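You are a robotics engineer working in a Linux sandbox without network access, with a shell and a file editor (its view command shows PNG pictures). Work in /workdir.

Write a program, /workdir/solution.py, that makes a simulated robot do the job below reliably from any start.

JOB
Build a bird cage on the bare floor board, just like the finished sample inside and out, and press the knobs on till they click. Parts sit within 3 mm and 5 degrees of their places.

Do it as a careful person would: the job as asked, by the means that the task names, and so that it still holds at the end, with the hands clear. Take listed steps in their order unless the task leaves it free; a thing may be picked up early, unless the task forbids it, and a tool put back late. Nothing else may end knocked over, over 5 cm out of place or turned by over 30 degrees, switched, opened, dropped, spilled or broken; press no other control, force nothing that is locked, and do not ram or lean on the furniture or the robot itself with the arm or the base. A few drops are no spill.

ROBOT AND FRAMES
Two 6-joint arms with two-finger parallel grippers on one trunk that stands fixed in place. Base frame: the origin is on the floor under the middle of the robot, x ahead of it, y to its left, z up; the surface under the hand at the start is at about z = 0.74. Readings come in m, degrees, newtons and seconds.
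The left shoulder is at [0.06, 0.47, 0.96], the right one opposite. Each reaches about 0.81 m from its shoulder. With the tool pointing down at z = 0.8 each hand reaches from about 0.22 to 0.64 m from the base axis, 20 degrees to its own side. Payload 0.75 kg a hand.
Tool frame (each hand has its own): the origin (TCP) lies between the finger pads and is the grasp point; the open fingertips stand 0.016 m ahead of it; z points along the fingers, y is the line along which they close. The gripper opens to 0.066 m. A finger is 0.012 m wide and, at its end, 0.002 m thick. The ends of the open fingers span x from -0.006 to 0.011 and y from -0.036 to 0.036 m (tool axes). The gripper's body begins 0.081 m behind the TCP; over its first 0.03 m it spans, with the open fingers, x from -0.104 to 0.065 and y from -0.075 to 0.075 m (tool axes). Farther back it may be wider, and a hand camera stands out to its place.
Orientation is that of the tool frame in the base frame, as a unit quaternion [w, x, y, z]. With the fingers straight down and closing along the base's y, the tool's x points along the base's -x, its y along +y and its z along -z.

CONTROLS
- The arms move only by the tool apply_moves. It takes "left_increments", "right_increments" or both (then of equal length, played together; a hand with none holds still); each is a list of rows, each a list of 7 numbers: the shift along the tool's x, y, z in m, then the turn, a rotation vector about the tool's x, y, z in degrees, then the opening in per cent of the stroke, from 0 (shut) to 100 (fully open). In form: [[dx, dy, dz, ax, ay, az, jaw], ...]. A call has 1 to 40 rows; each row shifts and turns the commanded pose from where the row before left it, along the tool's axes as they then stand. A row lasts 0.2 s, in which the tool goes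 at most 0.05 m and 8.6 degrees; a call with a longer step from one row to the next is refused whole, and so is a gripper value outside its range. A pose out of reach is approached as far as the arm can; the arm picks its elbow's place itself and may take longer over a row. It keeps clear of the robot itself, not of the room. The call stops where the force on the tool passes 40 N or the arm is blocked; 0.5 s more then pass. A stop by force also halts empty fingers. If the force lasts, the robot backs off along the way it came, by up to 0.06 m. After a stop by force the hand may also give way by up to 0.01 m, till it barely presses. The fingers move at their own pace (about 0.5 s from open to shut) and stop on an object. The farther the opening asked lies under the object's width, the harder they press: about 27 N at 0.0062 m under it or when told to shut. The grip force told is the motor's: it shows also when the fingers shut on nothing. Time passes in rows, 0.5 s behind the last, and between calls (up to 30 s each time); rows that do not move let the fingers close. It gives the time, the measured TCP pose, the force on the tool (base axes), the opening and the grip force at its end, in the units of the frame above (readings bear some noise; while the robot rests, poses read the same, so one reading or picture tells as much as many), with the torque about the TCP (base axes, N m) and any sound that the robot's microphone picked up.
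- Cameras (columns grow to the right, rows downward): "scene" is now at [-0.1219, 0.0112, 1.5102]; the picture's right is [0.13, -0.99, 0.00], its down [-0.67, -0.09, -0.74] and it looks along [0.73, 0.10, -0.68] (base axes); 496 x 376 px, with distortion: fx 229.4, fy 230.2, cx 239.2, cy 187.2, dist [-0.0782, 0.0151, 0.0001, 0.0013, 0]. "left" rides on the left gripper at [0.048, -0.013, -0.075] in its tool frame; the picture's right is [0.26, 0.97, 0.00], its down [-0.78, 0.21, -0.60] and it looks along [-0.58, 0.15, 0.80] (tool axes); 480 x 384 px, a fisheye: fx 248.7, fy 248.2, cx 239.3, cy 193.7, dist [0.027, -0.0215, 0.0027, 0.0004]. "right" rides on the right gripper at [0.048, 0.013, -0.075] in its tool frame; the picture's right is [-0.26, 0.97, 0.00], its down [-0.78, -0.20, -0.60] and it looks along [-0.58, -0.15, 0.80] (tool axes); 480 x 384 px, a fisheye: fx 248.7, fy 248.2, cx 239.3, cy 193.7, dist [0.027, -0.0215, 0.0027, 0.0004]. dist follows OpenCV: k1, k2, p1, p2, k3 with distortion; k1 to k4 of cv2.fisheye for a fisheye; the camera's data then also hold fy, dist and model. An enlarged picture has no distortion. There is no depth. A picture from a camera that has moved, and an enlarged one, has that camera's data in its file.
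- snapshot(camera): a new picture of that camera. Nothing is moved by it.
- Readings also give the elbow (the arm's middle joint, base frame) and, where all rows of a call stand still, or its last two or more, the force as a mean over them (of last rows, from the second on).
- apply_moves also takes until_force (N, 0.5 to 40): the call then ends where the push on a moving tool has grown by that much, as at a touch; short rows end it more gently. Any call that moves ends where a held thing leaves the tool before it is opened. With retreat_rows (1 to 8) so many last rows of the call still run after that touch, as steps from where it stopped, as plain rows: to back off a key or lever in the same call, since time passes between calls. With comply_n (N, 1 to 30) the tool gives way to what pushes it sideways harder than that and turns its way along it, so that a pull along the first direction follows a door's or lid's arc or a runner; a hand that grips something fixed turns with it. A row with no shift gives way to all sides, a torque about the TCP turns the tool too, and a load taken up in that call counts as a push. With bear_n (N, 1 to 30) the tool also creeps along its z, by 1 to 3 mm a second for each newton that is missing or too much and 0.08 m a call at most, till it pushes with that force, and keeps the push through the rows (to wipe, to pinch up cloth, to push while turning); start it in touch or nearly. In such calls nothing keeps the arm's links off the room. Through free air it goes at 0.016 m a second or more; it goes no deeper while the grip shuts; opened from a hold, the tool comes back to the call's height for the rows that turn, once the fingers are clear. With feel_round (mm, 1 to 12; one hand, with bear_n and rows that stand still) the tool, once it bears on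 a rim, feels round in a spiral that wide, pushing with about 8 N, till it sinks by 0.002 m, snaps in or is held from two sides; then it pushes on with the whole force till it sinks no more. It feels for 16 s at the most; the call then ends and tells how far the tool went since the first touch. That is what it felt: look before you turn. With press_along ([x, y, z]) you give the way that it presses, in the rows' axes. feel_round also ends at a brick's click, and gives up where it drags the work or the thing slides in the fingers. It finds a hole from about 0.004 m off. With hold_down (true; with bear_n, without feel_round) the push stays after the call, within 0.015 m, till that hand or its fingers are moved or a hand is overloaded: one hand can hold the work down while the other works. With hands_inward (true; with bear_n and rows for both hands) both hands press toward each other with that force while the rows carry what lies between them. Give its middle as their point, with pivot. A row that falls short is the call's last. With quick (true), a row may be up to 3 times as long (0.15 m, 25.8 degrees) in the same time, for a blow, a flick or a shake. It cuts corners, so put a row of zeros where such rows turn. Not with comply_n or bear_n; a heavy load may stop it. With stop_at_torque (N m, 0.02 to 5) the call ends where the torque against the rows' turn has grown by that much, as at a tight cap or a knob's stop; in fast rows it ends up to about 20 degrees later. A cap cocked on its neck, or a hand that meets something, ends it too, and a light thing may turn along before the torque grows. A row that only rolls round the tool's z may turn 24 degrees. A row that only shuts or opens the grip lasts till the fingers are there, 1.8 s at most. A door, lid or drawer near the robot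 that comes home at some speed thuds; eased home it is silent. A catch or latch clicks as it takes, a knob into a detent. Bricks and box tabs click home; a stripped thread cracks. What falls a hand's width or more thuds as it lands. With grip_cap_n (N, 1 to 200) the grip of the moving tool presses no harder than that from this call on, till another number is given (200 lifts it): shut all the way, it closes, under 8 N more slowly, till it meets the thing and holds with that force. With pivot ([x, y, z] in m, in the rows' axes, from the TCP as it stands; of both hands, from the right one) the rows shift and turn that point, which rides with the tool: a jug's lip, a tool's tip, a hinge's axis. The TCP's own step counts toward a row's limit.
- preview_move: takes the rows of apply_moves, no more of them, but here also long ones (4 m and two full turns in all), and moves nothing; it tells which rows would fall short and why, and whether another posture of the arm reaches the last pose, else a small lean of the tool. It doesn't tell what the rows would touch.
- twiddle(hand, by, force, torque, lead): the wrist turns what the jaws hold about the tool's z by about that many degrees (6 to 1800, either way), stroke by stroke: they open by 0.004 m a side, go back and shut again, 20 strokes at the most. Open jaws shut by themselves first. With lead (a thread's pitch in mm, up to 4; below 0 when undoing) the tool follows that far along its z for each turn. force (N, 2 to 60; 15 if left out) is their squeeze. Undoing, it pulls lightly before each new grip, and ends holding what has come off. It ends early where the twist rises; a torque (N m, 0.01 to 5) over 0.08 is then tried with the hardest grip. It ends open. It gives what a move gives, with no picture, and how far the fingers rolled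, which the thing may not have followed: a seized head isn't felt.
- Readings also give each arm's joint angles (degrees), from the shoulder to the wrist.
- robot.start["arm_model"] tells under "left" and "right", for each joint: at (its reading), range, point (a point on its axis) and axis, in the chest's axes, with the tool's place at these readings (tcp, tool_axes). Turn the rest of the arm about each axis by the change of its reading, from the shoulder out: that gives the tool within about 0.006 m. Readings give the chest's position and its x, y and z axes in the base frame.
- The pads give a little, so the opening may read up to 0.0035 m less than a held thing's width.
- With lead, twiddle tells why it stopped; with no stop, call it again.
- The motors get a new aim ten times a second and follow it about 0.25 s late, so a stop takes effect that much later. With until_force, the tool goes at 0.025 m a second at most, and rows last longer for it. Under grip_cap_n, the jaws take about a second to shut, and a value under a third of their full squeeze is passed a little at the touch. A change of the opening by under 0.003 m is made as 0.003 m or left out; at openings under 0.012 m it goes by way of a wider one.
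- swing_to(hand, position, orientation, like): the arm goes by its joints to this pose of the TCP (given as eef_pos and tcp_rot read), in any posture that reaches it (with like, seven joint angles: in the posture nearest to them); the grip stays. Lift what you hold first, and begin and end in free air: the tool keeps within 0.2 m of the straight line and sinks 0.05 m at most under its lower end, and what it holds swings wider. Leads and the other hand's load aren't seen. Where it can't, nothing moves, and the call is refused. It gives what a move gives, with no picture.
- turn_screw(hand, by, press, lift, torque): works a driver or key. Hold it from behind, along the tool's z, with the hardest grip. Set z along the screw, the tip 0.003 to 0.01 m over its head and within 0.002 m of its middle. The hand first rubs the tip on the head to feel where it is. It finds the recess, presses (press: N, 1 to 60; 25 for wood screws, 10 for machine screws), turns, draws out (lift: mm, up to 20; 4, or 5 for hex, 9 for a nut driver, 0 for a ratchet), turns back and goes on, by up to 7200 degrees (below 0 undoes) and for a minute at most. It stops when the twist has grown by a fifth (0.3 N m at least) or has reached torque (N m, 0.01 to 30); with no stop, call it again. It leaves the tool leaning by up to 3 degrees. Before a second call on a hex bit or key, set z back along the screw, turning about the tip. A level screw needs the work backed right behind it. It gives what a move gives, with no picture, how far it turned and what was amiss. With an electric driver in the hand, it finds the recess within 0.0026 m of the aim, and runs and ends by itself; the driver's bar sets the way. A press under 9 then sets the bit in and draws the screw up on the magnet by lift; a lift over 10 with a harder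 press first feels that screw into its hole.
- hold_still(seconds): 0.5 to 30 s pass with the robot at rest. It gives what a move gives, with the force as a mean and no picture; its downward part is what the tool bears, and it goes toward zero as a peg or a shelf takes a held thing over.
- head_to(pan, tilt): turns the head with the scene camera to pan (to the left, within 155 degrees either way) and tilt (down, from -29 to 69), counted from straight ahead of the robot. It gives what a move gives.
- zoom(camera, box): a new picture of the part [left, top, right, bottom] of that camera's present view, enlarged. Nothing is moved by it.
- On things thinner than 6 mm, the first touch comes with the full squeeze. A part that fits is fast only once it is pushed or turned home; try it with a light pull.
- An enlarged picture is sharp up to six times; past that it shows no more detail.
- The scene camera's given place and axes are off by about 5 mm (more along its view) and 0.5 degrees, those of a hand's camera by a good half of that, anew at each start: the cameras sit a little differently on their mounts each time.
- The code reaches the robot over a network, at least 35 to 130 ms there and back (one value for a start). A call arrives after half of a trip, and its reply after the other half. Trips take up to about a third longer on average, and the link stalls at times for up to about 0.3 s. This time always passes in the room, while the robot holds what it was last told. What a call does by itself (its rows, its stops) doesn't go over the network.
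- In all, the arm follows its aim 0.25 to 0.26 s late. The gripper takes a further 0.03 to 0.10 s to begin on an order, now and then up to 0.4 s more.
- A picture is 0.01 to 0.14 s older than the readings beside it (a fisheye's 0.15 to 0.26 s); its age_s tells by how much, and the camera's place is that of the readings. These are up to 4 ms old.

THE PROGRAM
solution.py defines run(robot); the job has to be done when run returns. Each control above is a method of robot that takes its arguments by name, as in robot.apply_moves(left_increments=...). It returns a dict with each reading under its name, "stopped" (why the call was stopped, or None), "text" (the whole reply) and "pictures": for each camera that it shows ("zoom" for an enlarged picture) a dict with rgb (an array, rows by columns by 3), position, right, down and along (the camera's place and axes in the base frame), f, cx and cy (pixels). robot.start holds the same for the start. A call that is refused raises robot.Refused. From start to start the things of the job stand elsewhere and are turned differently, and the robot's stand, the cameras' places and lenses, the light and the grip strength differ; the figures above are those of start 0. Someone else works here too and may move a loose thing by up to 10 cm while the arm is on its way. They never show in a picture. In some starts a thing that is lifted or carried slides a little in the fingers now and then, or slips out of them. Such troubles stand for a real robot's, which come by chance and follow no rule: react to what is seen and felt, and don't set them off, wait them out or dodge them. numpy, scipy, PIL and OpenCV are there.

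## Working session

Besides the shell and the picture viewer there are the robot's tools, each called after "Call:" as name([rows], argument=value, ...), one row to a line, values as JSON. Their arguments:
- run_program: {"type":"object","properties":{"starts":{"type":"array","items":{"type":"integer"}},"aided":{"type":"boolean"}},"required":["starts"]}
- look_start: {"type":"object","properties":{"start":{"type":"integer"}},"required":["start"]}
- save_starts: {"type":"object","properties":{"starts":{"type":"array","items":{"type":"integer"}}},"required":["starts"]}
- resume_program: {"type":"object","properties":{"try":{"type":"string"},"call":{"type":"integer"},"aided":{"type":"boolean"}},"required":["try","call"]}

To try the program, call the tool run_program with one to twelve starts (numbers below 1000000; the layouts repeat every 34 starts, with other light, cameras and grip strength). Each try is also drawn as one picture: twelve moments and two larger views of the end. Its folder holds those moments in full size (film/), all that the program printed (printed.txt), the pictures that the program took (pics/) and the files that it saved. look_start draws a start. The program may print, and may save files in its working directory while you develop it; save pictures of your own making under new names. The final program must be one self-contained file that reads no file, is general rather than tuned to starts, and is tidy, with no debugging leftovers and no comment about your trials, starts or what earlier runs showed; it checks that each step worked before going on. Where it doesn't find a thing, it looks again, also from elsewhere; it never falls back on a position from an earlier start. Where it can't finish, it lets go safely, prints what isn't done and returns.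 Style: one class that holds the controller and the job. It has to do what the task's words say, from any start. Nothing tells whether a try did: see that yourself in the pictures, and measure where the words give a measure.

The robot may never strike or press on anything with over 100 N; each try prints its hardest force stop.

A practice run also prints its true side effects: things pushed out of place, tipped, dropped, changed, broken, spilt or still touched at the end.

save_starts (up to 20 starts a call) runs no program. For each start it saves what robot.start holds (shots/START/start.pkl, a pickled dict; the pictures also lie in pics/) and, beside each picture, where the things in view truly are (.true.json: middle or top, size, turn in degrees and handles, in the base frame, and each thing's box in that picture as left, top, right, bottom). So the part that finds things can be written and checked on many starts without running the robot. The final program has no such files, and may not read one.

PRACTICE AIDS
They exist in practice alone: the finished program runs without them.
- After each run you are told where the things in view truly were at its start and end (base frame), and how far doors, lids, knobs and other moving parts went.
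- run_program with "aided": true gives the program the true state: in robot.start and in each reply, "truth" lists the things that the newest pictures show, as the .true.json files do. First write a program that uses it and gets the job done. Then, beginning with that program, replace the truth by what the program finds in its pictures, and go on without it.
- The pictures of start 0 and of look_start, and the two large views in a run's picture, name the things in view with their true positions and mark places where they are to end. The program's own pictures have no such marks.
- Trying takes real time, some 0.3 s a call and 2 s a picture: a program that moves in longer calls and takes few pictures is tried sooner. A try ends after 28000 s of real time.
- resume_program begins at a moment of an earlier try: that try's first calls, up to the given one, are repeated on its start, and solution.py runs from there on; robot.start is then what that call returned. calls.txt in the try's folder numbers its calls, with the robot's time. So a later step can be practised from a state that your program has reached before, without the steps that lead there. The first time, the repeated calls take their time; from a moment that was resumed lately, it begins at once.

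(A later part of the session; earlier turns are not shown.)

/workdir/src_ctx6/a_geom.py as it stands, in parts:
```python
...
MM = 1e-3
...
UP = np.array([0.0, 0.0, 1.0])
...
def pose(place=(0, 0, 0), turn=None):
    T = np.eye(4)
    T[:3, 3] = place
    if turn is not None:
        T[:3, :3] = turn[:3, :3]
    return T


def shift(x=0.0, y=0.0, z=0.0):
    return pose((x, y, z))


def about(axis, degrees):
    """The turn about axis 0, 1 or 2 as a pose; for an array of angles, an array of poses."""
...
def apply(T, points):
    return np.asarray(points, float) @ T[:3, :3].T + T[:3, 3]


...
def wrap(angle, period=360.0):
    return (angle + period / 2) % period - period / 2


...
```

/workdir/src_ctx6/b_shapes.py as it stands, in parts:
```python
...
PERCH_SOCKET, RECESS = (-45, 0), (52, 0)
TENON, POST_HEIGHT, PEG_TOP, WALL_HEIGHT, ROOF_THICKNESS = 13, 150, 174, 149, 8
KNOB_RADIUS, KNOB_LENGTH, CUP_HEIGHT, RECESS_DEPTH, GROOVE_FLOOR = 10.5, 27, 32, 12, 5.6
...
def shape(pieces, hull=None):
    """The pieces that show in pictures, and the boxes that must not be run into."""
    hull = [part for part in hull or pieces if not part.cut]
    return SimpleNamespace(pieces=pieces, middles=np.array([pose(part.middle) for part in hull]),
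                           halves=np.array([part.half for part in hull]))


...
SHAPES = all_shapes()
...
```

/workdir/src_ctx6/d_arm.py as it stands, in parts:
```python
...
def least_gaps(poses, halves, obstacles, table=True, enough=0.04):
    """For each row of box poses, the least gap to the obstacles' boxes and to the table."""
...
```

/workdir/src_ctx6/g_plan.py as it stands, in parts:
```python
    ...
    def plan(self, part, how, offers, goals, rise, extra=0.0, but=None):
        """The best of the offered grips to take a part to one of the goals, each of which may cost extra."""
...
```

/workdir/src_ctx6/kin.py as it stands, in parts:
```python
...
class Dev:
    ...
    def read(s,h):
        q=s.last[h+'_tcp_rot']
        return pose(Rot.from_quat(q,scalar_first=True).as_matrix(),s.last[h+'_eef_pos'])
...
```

View /workdir/runs/022_start48/film.png

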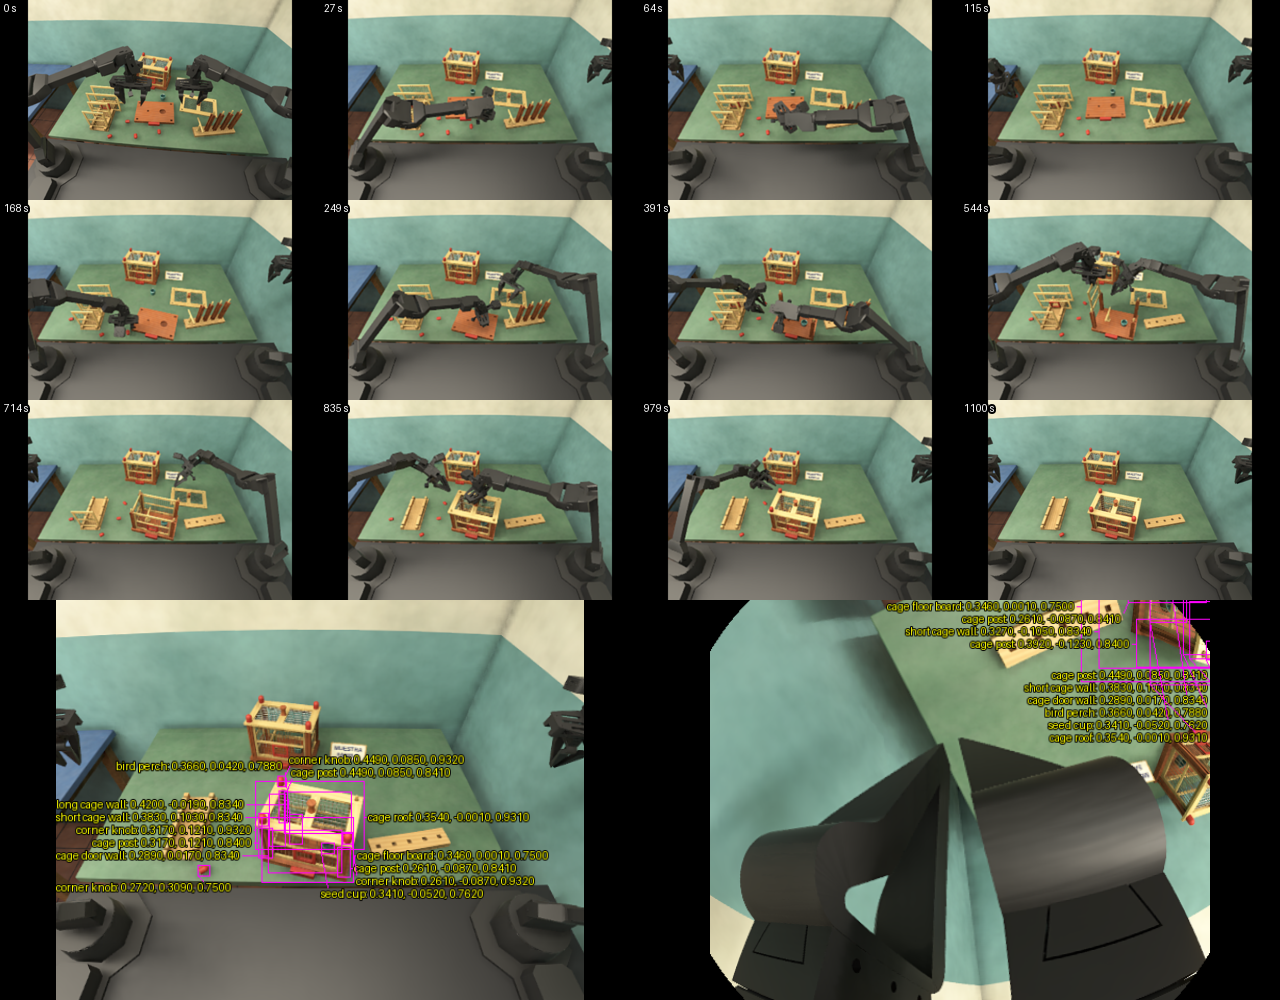

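```bash
cd /workdir && grep -n "knob\|^==\|^the\|^no" runs/022_start48/printed.txt | head -32 | cut -c1-170
```

```text
15:  [15@14] best_of scene knob 1 n=32 worth 0.72 at [396.36 229.98 750.5 ] 106 0.6s
16:  [16@15] match scene ok knob 1:0.77/61 all 0.69 strain 0.8 moved [-2.51 -0.46  0.  ] [-0.    0.   -4.39] 0.0s
17:  [17@15] best_of scene knob 2 n=32 worth 0.67 at [338.8   26.39 750.5 ] -168 0.6s
18:  [18@16] match scene ok knob 2:0.91/42 all 0.79 strain 0.5 moved [-1.03 -1.51  0.  ] [-0.    0.   -1.55] 0.0s
19:  [19@16] best_of scene knob 3 n=32 worth 0.67 at [293.94 159.01 750.5 ] -166 0.6s
20:  [20@17] match scene ok knob 3:0.93/42 all 0.81 strain 0.5 moved [1.54 0.36 0.  ] [0.   0.   0.51] 0.0s
21:  [21@17] best_of scene knob 4 n=16 worth 0.50 at [398.49  36.28 750.5 ] -0 0.3s
22:  [22@18] match scene ok knob 4:0.76/22 all 0.59 strain 0.2 moved [0.35 0.26 0.  ] [-0.    0.    1.69] 0.0s
31:== @42 t=71 aside knob 2 left cost 2.9 tilt 0 to [389.43 524.46 750.5 ]
32:  [31@45] best_of left knob 2 n=8 worth 0.78 at [333.81  24.65 750.5 ] -168 0.3s
34:  [32@56] best_of scene+left knob 2 n=8 worth 0.59 at [382.02 536.1  750.5 ] 110 0.5s
35:== @59 t=123 pull board right cost 1.3 tilt 20 width 55 to [360.  -0.] -105
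39:== @74 t=152 aside knob 3 left cost 3.1 tilt 0 to [521.96 216.77 750.5 ]
40:  [35@79] best_of scene+left knob 3 n=8 worth 0.85 at [293.19 159.04 750.5 ] -165 0.4s
42:  [36@88] best_of scene+left knob 3 n=8 worth 0.91 at [516.23 205.47 750.5 ] -150 0.4s
43:== @91 t=183 aside cup left cost 3.8 tilt 45 to [651.55 512.82 740.  ]
47:== @107 t=212 fit cup left cost 1.9 tilt 15 to [349.52 -51.02 748.  ]
55:== @137 t=254 fit post 2/postR right cost 0.4 tilt 45 to [456.23  85.56 760.  ]
65:== @176 t=308 fit post 4/postR right cost 0.2 tilt 15 to [268.98 -87.41 760.  ]
73:== @216 t=358 fit perch 1/postR right cost 1.1 tilt 30 to [374.31  42.38 760.  ]
82:== @248 t=403 fit post 5/postR right cost 0.1 tilt 30 to [ 401.44 -123.34  760.  ]
90:== @285 t=447 fit post 3/postR right cost 0.2 tilt 30 to [324.49 120.82 760.  ]
104:== @327 t=503 fit short wall 2/wallR left cost 0.1 tilt 10 to [390.61 103.58 760.  ]
125:== @386 t=569 fit door wall 3/wallR left cost 0.2 tilt 10 to [297.12  16.71 760.  ]
146:== @446 t=639 fit long wall 4/wallR left cost 1.1 tilt 40 to [428.62 -18.27 760.  ]
167:== @513 t=718 fit short wall 1/wallR left cost 1.3 tilt 60 to [ 335.12 -105.23  760.  ]
190:== @567 t=796 fit roof right cost 0.1 tilt 15 to [362.92  -0.82 918.  ]
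198:== @597 t=837 fit knob 2 left cost 2.6 tilt 20 to [325.36 120.98 918.  ]
199:  [136@602] best_of scene+left knob 2 n=8 worth 0.76 at [382.35 535.68 750.5 ] 111 0.5s
201:  [137@611] match scene+left+right ok knob 2:0.70/271 board:0.24/31 perch 1/postR:0.72/122 all 0.80 strain 3.8 moved [ 0.96  0.14 -1.39] [-2.71  0.74  0.14] 0.5s
202:  [138@615] match scene+left+right ok knob 2:0.72/247 board:0.32/31 perch 1/postR:0.76/119 all 0.81 strain 3.8 moved [-0.14 -0.19  0.07] [ 0.14 -0.1  -0.11] 0.5s
203:  [139@620] match scene+left+right ok knob 2:0.58/269 board:0.46/47 perch 1/postR:0.71/120 all 0.70 strain 3.7 moved [ 0.11 -0.02  0.1 ] [ 0.39 -0.4  -0.13] 0.5s
```

```bash
cd /workdir && python3 - <<'E'
import cv2,numpy as np
a=cv2.imread('runs/022_start48/v021.jpg');b=cv2.imread('runs/022_start48/v022.jpg')
h=min(a.shape[0],b.shape[0]);im=np.hstack([a[:h],b[:h]]);cv2.imwrite('m.png',cv2.resize(im,None,fx=.75,fy=.75,interpolation=cv2.INTER_AREA))
E
```

```text
(no output)
```

View /workdir/m.png

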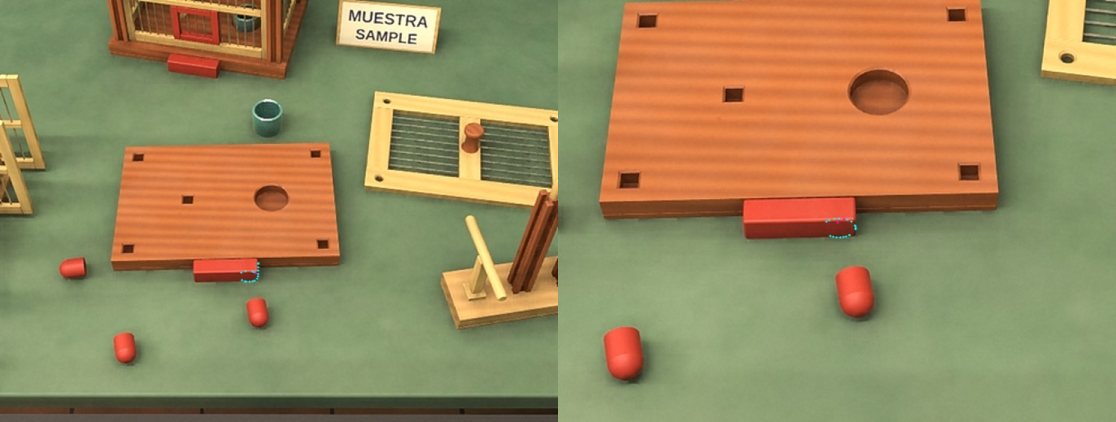

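```bash
cd /workdir && grep -A1 "^== @866\|^== @705" runs/022_start46/printed.txt runs/022_start52/printed.txt | cut -c1-170; grep "knob 2 n=" runs/022_start46/printed.txt | cut -c1-120;  grep "knob 4 n=" runs/022_start52/printed.txt | cut -c1-120; sleep 500; cut -c1-420 sim_out.txt | sed 's/ sim [0-9]*s//; s/PULL-/P/g; s/knob/k/g; s/post/p/g; s/short/s/g; s/board/B/g'
```

```text
runs/022_start46/printed.txt:== @866 t=1358 fit knob 2 left cost 2.8 tilt 20 to [358.74  97.54 918.  ]
runs/022_start46/printed.txt-  [186@871] best_of scene+left knob 2 n=8 worth 0.00 at [404.16 211.91 750.5 ] 171 0.5s
--
runs/022_start52/printed.txt:== @705 t=964 fit knob 4 left cost 2.7 tilt 20 to [491.87  81.55 918.  ]
runs/022_start52/printed.txt-  [157@709] best_of left knob 4 n=8 worth 0.00 at [491.73 232.98 750.5 ] -167 0.4s
  [18@15] best_of scene knob 2 n=32 worth 0.66 at [403.18 213.1  750.5 ] 169 0.4s
  [186@871] best_of scene+left knob 2 n=8 worth 0.00 at [404.16 211.91 750.5 ] 171 0.5s
  [187@876] best_of scene knob 2 n=32 worth 0.65 at [435.56 254.97 750.5 ] -68 0.9s
  [189@880] best_of left knob 2 n=8 worth 0.80 at [436.54 257.28 750.5 ] 60 0.4s
  [204@1011] best_of scene+left knob 2 n=8 worth 0.84 at [436.79 257.59 750.5 ] 55 0.6s
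  [205@1020] best_of scene+left knob 2 n=8 worth 0.73 at [357.53 408.29 750.5 ] -23 0.6s
  [206@1027] best_of scene+left knob 2 n=8 worth 0.81 at [357.39 408.31 750.5 ] -20 0.5s
  [21@17] best_of scene knob 4 n=32 worth 0.63 at [488.96 231.73 750.5 ] -166 0.6s
  [157@709] best_of left knob 4 n=8 worth 0.00 at [491.73 232.98 750.5 ] -167 0.4s
  [158@714] best_of scene knob 4 n=32 worth 0.65 at [415.77 256.2  750.5 ] 144 0.8s
  [160@719] best_of scene+left knob 4 n=8 worth 0.93 at [415.4  256.17 750.5 ] 146 0.6s
 0 15 (0.36,0.07,75) 34s > k2L3.6 PBL0.0 > k1L3.4 cupL3.6 p2L1.0 perch1R0.3 p4R0.2 p5R0.1 p3R0.7 s2L0.0 s1L0.6 door3L0.6 long4L0.7 roofR0.5 k3L2.4 k1L2.4 k2L2.5 > k4R3.2 k4R2.6 | 
 1 15 (0.38,0.07,165) 41s > cupL1.2 > k4L2.3 PBR3.3 PBL0.2 cupL1.9 p2R0.4 noview p4R0.3 perch1R0.4 p3R0.8 p5R0.3 s1L0.1 long4L0.5 door3L0.1 s2L1.5 roofR0.5 k4L2.4 k3R2.5 k1L2.6 k2R3.1 | 
 2 14 (0.44,-0.08,-90) 38s > cupR0.7 > k3L3.8 PBR2.8 cupR1.2 p2R0.6 p4R0.3 p3R0.1 perch1R0.1 p5R0.1 s2L0.7 door3L1.2 s2R4.4 s1L0.8 PwallL0.0 long4L2.7 roofR1.3 k3L2.7 k1L2.8 > k4L4.1 k4L2.5 | the k 2 can't be brought to its place
 3 15 (0.38,0.13,0) 45s > k2L2.5 > k3L2.9 PBL8.4 > k4L4.9 cupR4.7 p2L0.5 p5R0.5 perch1L0.4 noview p3R0.2 p4R0.9 s2L0.1 long4L0.1 door3L0.3 s1L0.5 roofR1.1 k3L2.5 k2L2.7 k4L2.7 k1L3.8 | 
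 4 15 (0.42,0.08,-0) 40s PBL14.2 > k3L1.9 cupR3.2 p2L0.4 p3R0.5 p4R0.6 perch1R0.4 p5R0.1 s2L0.1 s1L1.0 door3L1.2 PwallL0.0 long4L1.5 roofR1.0 k1L2.4 k3L2.5 k2L2.8 > k4L4.1 k4L2.7 | 
 5 15 (0.36,-0.02,-105) 37s > k1L2.3 > k3R2.6 PBR0.1 > k2L2.2 cupR1.2 p2R0.3 p4R0.2 p5R0.0 noview perch1R0.2 p3R0.2 door3L0.2 s1L0.1 long4L1.5 s2L2.2 roofR0.1 k1L2.4 k3R2.4 k2L2.5 > k4R7.7 k4R2.7 | 
 6 15 (0.44,0.03,-45) 37s > cupR1.4 > k3L2.3 PBL14.3 > k1R2.4 cupR2.4 p2R0.9 p3R0.3 p5R0.2 perch1R0.4 p4R0.1 s1L0.2 door3L0.4 long4L0.6 s1R1.2 s2L0.2 roofR0.3 k1R2.5 k3L2.9 k2R4.3 > k4L3.1 k4L2.9 | 
 7 15 (0.42,0.10,0) 29s > cupL1.3 > k2R4.3 PBL9.7 cupL1.3 p2L0.4 p5R0.5 perch1R0.5 p4R0.2 p3L1.1 s1L0.1 long4L0.1 door3L0.7 s2L1.0 roofR1.3 k2R2.4 k4R2.5 > k1L6.2 k1L2.4 > k3L4.1 k3L2.5 | 
 8 15 (0.38,0.02,0) 43s > k3L2.1 > k1L2.6 PBR2.5 cupR2.4 p2R1.1 p4R0.2 noview p5R0.1 noview p3R0.2 perch1R0.2 noview s2L0.1 s1L0.9 long4L0.1 door3L1.5 roofR0.4 k3L2.4 k1L2.5 k4R2.9 k2R3.0 | 
 9 8 (0.44,0.02,15) 122s > k3L1.8 PBL5.1 cupR3.7 p2L2.4 perch1R0.1 p4R0.2 p5R0.2 p3R0.4 s2L0.2 s1L1.0 PwallL0.0 PwallL0.0 PwallL0.0 PwallL0.0 PwallL0.0 PwallL0.0 PwallL0.0 PwallL0.0 PwallL0.0 PwallL0.0 PwallL0.0 PwallL0.0 PwallL0.0 PwallL0.0 PwallL0.0 PwallL0.0 PwallL0.0 PwallL0.0 PwallL0.0 PwallL0
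10 15 (0.44,0.07,90) 44s > k3R2.4 PBR16.1 PBL15.4 PBL0.1 cupR4.2 p2L3.5 p3R0.3 noview p5R1.0 perch1R0.8 p4R0.1 s2L0.1 door3L1.0 s1L1.6 PwallL0.0 long4L0.8 roofR1.3 k2R2.5 k3R2.5 k4L3.2 k1L3.2 | 
11 15 (0.36,0.05,75) 41s > cupL0.7 > k3R3.8 > k2R4.2 PBL0.1 cupL1.2 p2R0.1 perch1R0.1 p4R0.3 p3R0.5 p5R1.2 s2L0.0 long4L0.1 s1L0.7 door3L0.8 roofR0.4 k3R2.5 k1L2.5 k2R2.5 k4L2.5 | 
12 15 (0.40,-0.02,-105) 40s > k4R2.6 PBL17.0 PBR0.1 cupR1.3 p2R0.4 p4R0.2 perch1R0.7 p5R0.1 p3R0.2 s2L0.2 door3L0.5 s1L2.2 PwallL0.0 long4L2.6 roofR0.3 k4R2.6 k1L2.9 k2L3.7 > k3L2.6 k3L2.5 | 
13 15 (0.38,0.07,90) 40s > k3L2.7 > k2R2.7 PBR10.0 PBL1.0 cupR3.6 p2L2.8 perch1R0.3 p4R0.2 p5R0.1 p3R0.5 s2L0.1 long4L0.1 door3L0.5 s1L1.1 roofR0.4 k2R2.4 k4R2.5 k3L2.6 > k1L7.8 k1L2.6 | 
14 15 (0.36,-0.00,-105) 39s > k4L2.6 PBR1.2 > k3L2.8 > cupL4.3 cupL2.0 p2R0.4 p4R0.2 perch1R1.1 p5R0.1 p3R0.2 s2L0.1 door3L0.2 long4L1.2 s1L1.3 roofR0.1 k2L2.4 k4L2.5 k3L2.6 k1L3.3 | 
15 15 (0.40,0.02,75) 40s > cupL1.4 > k1L2.7 PBL3.0 > k4L4.9 cupL1.2 p2R0.3 p4R0.2 noview perch1R0.1 p3R0.1 p5R0.9 s1L0.1 long4L0.4 s2L1.1 door3L1.6 roofR0.3 k1L2.5 k4L2.6 k2L3.1 > k3L3.6 k3L4.5 | the k 3 can't be brought to its place
16 15 (0.38,-0.00,75) 42s PBL0.6 > k3R2.3 > k2L2.3 > k4L3.2 cupR2.4 p2R0.4 p4R0.2 perch1R0.1 p5R0.1 p3R0.3 s2L0.1 s1L1.5 door3L1.5 PwallL0.0 long4L0.7 roofR0.2 k4L2.4 k2L2.4 k3R2.5 k1L3.0 | 
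17 15 (0.40,0.05,75) 36s > cupL1.3 > k2R2.7 PBL0.3 > k3R6.0 cupL1.3 p2R0.8 perch1R0.2 p4R0.2 p3R0.1 p5R1.8 s2L0.1 long4L0.3 s1L0.9 door3L1.3 roofR0.4 k1L2.4 k3R2.5 k2R2.5 k4R3.1 | 
18 15 (0.40,0.00,75) 35s > k2R2.5 PBL4.4 PBL0.1 cupR2.7 p2R0.7 p4R0.1 perch1R0.1 p5R0.1 p3R0.4 long4L0.3 s2L0.3 s1L1.5 door3L1.7 roofR0.2 k2R2.5 k4L2.6 k3L2.6 k1L2.6 | 
19 15 (0.38,0.00,180) 38s > cupR1.0 > k4L2.1 > k1L2.3 PBR0.2 cupR1.2 p2R0.2 p4R0.2 perch1R0.1 noview p5R0.7 p3R0.2 noview door3L0.2 s1L0.2 s2L1.3 long4L2.2 roofR0.1 k1L2.4 k4L2.4 k3L2.6 k2R2.7 | 
20 15 (0.42,-0.05,-180) 48s > cupL0.9 > k4L2.7 > k2L3.6 PBR18.7 PBR3.1 cupL2.1 p2R0.2 p3R0.1 p4R0.8 p5R0.1 perch1R1.1 s2L0.4 door3L0.8 s1L2.2 > k1L2.0 PwallL0.0 PwallL0.0 > k3L2.3 PwallL0.0 PwallL0.0 PwallL0.0 PwallL0.0 PwallL0.0 long4R3.7 PwallL0.0 roofR0.1 k1L2.4 k4L2.5 k2L2.6 k3L4.0 | 
21 15 (0.38,0.07,165) 34s > k2L2.2 > k1R2.4 PBL0.2 > k3R1.9 cupR2.3 noview p2R0.8 p5R0.4 p3R0.2 noview perch1R0.4 p4R0.3 s2L0.1 long4L0.4 door3L0.1 s1L1.4 roofR0.5 k2L2.4 k1R2.6 k3R2.6 k4R4.6 | 
22 15 (0.38,0.03,90) 36s > cupR1.3 > k2L2.2 PBL1.0 cupR2.5 p2R0.3 p4R0.2 perch1R0.1 p3R0.2 p5R1.4 s2L0.1 door3L0.7 s1L2.5 PwallL0.0 long4L0.5 roofR0.9 k2L2.4 k1L2.5 k3L3.5 k4R3.6 | 
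23 15 (0.40,0.02,75) 39s > cupL1.3 > k2L2.9 > k4L2.9 PBL0.4 > k3L3.3 cupL1.2 p2R0.3 p4R0.2 noview perch1R0.1 p3R0.1 p5R0.9 s2L0.1 long4L0.9 s1L1.1 door3L1.6 roofR0.4 k4L2.5 k3L2.6 k2L2.9 > k1L3.9 k1L2.7 | 
24 15 (0.42,0.05,180) 40s > cupL1.0 > k1L2.8 PBR0.3 > k2L4.9 cupL1.2 p2L1.2 p4R0.3 p3R0.2 perch1R0.8 p5R0.3 s2L0.1 door3L0.2 long4L1.3 s1L1.3 roofR0.5 k2L2.5 k1L2.5 k4R3.4 k3L3.5 | 
25 4 (0.44,0.12,-90) 17s > cupL1.3 > k1L3.2 PBL15.3 > k3L3.4 cupL1.3 p2L1.4 p5R0.6 p4R0.2 | the perch 1 of the p rack can't be brought to its place
26 5 (0.38,0.02,-90) 31s > cupR1.0 > k4L2.3 > k3L2.6 PBR11.3 PBR5.7 cupR1.2 p3R0.1 p2R0.3 p4R1.3 p5R0.2 noview | the perch 1 of the p rack can't be brought to its place
27 15 (0.38,0.02,165) 34s PBL0.9 cupR1.9 p2R0.4 p4R0.2 perch1R0.1 p5R0.1 p3R0.2 s2L0.1 door3L0.2 long4L0.8 s1L2.0 roofR0.4 k4R2.6 k2L3.2 > k1L2.0 k1L2.4 > k3L3.3 k3L2.6 | 
28 15 (0.50,0.00,-30) 35s > k3R3.4 PBL14.7 cupR3.7 p5R0.3 p4R1.3 p2R0.3 perch1R0.3 p3R0.1 s1L0.7 door3L1.2 long4L2.7 s1R4.0 s2L0.7 roofR1.2 k3R2.6 k4L2.9 k1L2.9 k2L3.6 | 
```

```bash
cd /workdir && tail -5 sim_out.txt | cut -c1-420 | sed 's/ sim [0-9]*s//; s/PULL-/P/g; s/knob/k/g; s/post/p/g; s/short/s/g; s/board/B/g'; cat > src/d_grips.py <<'E'
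# ---------------------------------------------------------------- how each thing is held

PINCH = np.array([0.0028, 0, 0.0055])  # the middle of the pads in the tool's frame
FINGERTIP = np.array([(-0.0012, 0, 0.0161), (0.0076, 0, 0.0161)])  # the corners of a fingertip
BACK_OFF, HOVER = 0.045, 0.012
ALL_ROUND = range(0, 360, 15)


def handling(kind, width, spare, points, azimuths, tilts, cost, uprights=(np.eye(4),), shallow=0, by_tips=False,
             squeeze=200, lift=30, depth=0, drop=0):
    """A thing's grips: at points, closing across each azimuth, leaning by each tilt, and either way round.

    The middle of the pads comes to the point, or with by_tips the lower corner of the fingertips. In mm: the thing's
    width there, how much wider the jaws open, how much nearer to the fingertips than usual it is held, how far it is
    lifted when taken, how deep it goes into its place, and how far it slides home by its own weight.
    """
    tools, costs = [], []
    for point, upright, azimuth, tilt, roll in itertools.product(points, uprights, azimuths, tilts, (0, 180)):
        turn = about(2, azimuth) @ about(1, 180 - tilt) @ about(2, roll)
        middle = FINGERTIP[apply(turn, FINGERTIP)[:, 2].argmin()] if by_tips else PINCH + UP * shallow * MM
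        tools.append(pose(np.multiply(point, MM)) @ upright @ turn @ pose(-middle))
        costs.append(cost(point, azimuth, tilt) if tilt > 0 or roll == 0 else np.inf)
    tools, costs = np.array(tools), np.array(costs)
    own = SHAPES[kind].middles, SHAPES[kind].halves
    free = least_gaps(tools[:, None] @ SHAPES["hand"].middles, SHAPES["hand"].halves, own, table=False) > 0.006
    free &= np.isfinite(costs)
    return SimpleNamespace(width=width * MM, opening=(width + spare) * MM, squeeze=squeeze, depth=depth * MM,
                           lift=lift * MM, drop=drop * MM, tools=tools[free], costs=costs[free])


def leaning(best, leeway):
    return lambda point, azimuth, tilt: ((tilt - best) / leeway) ** 2


def perch_cost(point, azimuth, tilt):
    """The fingers straddle the perch's bar, or else reach in under it from the side."""
    under = point[2] < 50
    return (tilt / 90) ** 2 + 0.7 * under if azimuth % 180 or (under and tilt >= 45) else np.inf


def wall_handlings(kind, half, offsets):
    """A wall is held by its top rail, and let go in its grooves before it is home: held lower down, its corners would
    lever the posts over. Lying flat, it is taken by a stile."""
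    return {kind: handling(kind, 6, 18, [(x, 0, 141) for x in offsets], (0, 180), range(0, 71, 10),
                           lambda point, azimuth, tilt: (point[0] / 55) ** 2 + (tilt / 70) ** 2,
                           lift=36, depth=POST_HEIGHT, drop=55),
            "lying " + kind: handling(kind, 12, 6, [(x, 0, z) for x in (6 - half, half - 6) for z in (52, 97)], (90, 270),
                                      range(0, 46, 15), leaning(0, 30), [about(0, a) @ shift(z=-1.6 * MM) for a in (90, -90)],
                                      by_tips=True)}


def hand_boxes(tools, width):
    """The boxes of a hand with its fingers so wide apart, for each pose of the tool."""
    parts = [(SHAPES["hand"], 0), (SHAPES["finger 1"], width / 2), (SHAPES["finger -1"], -width / 2)]
    return (tools[:, None] @ np.concatenate([shift(y=y) @ part.middles for part, y in parts]),
            np.concatenate([part.halves for part, _ in parts]))


def cheapest(plans):
    return min(plans, key=lambda plan: plan.cost, default=SimpleNamespace(cost=np.inf))


HANDLING = {
    "perch": handling("perch", 11, 22, [(0, 0, 56), (0, 0, 28)], range(0, 360, 90), range(0, 91, 15), perch_cost, depth=TENON),
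    "cup": handling("cup", 38, 22, [(0, 0, 26)], ALL_ROUND, range(0, 61, 15), leaning(0, 60), squeeze=10, depth=RECESS_DEPTH),
    "post": handling("post", 20, 16, [(0, 0, z) for z in (132, 105, 70)], range(0, 360, 90), range(15, 91, 15),
                     lambda point, azimuth, tilt: ((tilt - 40) / 80) ** 2 + 0.5 * (point[2] < 100), depth=TENON),
    "roof": handling("roof", 23, 24, [(0, 0, 27)], ALL_ROUND, range(0, 61, 15), leaning(0, 60), depth=PEG_TOP - POST_HEIGHT),
    "knob": handling("knob", 21, 20, [(0, 0, 13)], (0, 180), range(0, 121, 10), leaning(45, 80), shallow=5, depth=16),
    **wall_handlings("short wall", 62, range(-40, 41, 20)),
    **wall_handlings("long wall", 102, range(-75, 76, 25)),
    **wall_handlings("door wall", 102, range(-75, 76, 25)),
    # A part that is only to be laid down elsewhere, or handed to the other arm, may be taken in more ways.
    "lying knob": handling("knob", 24.5, 23.5, [(0, 0, 13)], ALL_ROUND, range(0, 71, 14), uprights=[about(1, -90)], shallow=5,
                           cost=lambda point, azimuth, tilt: (tilt / 80) ** 2 + abs(wrap(azimuth, 180)) / 60),
    "lying cup": handling("cup", 38, 22, [(0, 0, 8)], ALL_ROUND, range(75, 181, 15), leaning(150, 90), squeeze=10),
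    "lying post": handling("post", 20, 16, [(0, 0, z) for z in (25, 75, 125)], range(0, 360, 90), range(30, 151, 15),
                           leaning(90, 80), shallow=5),
    "lying perch": handling("perch", 11, 18, [(0, 0, 24)], (0, 180), range(45, 151, 15), leaning(90, 80), shallow=6),
    "pressed knob": handling("knob", 6, 0, [(0, 0, KNOB_LENGTH - 0.5)], ALL_ROUND, range(8, 70, 10), leaning(15, 40),
                             by_tips=True, lift=5),
    # The board is dragged by the strip beside the cup's recess; fingers that spread in the recess can't turn it.
    "board": handling("board", 55, 10, [(97.5, 0, 0)], (90, 270), range(0, 51, 10), leaning(0, 40), shallow=2.5),
    "hooked board": handling("board", 30, -24, [(*RECESS, -3)], ALL_ROUND, range(0, 46, 15), leaning(0, 35), shallow=6),
    "wall rack": handling("wall rack", 16, 20, [(x, y, 16) for x in (-45, 45) for y in (-115, -70, -35, 0)], (90, 270),
                          range(0, 61, 15), leaning(15, 60))}
STAGES = (("cup",), ("post", "perch"), ("short wall", "door wall", "long wall"), ("roof",), ("knob",))


def handlings(kind):
    return [HANDLING[name] for name in (kind, "lying " + kind) if name in HANDLING]


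E
cat > t_a.py <<'E'
from dev import *
new={k:v for k,v in HANDLING.items()}
g={}
exec(''.join(open(f).read() for f in sorted(glob.glob('/workdir/src_ctx6/[a-d]_*.py'))),g)
for k,v in new.items():
    o=g['HANDLING'].get(k)
    print(k,len(v.tools), o and len(o.tools), o and max(np.abs(v.tools-t).max((1,2)).min() for t in o.tools), o and [a for a in vars(o) if a not in('tools','costs') and getattr(o,a)!=getattr(v,a)])
E
python3 t_a.py
```

```text
29 15 (0.48,0.00,120) 35s > cupR1.7 > k3R3.2 PBL9.9 > k1L2.8 cupR2.7 p2R0.4 perch1R0.2 p4R0.3 p5R1.2 p3R0.2 s2L0.8 door3L0.8 s2R3.6 s1L0.8 PwallL0.0 long4L0.9 roofR0.7 k3R2.4 k1L2.5 k4R2.6 k2L2.6 | 
30 15 (0.44,0.00,135) 33s > k1L2.2 PBR0.9 cupR2.2 p2R0.4 p5R0.2 p3R0.4 perch1R0.1 noview p4R0.1 s1L0.3 door3L0.4 long4L0.6 s1R0.7 s2L0.4 roofR0.3 k1L2.6 k4R2.8 k3R3.2 k2L3.5 | 
31 15 (0.38,0.05,-15) 35s PBR3.2 cupL2.2 p2R0.3 perch1R0.1 p4R0.2 p5R0.8 p3R0.2 s2L0.1 long4L0.1 door3L0.6 s1L1.5 roofR0.3 k4R2.4 k1L2.5 k3R3.2 > k2R3.5 k2R2.6 | 
32 9 (0.38,-0.02,-90) 101s > cupR1.0 > k1L2.9 PBR0.2 cupR1.3 p2R0.4 p4R0.3 p5R0.0 noview perch1R0.2 p3R0.2 s1L0.2 door3L0.4 long4L1.1 PwallL0.4 PwallL0.5 PwallL0.4 PwallL0.3 PwallL0.1 PwallL0.1 PwallL0.1 PwallL0.1 PwallL0.1 PwallL0.1 PwallL0.1 PwallL0.1 PwallL0.2 PwallL0.3 PwallL0.3 PwallL0.2 PwallL0.2 PwallL0
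33 15 (0.36,0.05,75) 34s > k4L2.5 PBR7.8 PBL8.6 > k3L2.7 cupR2.7 p2R0.4 p3R0.1 perch1R0.1 p4R0.9 p5R0.2 long4L0.2 s2L0.1 door3L0.8 s1L0.9 roofR0.5 k3L2.5 k2L2.5 k4L2.6 k1L3.7 | 
perch 68 22 0.0 []
cup 216 216 0.0 []
post 128 96 0.0 []
roof 198 198 0.0 []
knob 50 50 0.0 []
short wall 134 134 0.0 []
lying short wall 112 None None None
long wall 152 152 0.0 []
lying long wall 112 None None None
door wall 152 152 0.0 []
lying door wall 112 None None None
lying knob 264 264 2.465190328815662e-32 []
lying cup 384 None None None
lying post 184 None None None
lying perch 32 None None None
pressed knob 336 336 6.938893903907228e-18 []
board 22 22 0.0 []
hooked board 160 160 0.0 []
wall rack 110 110 0.0 []
```

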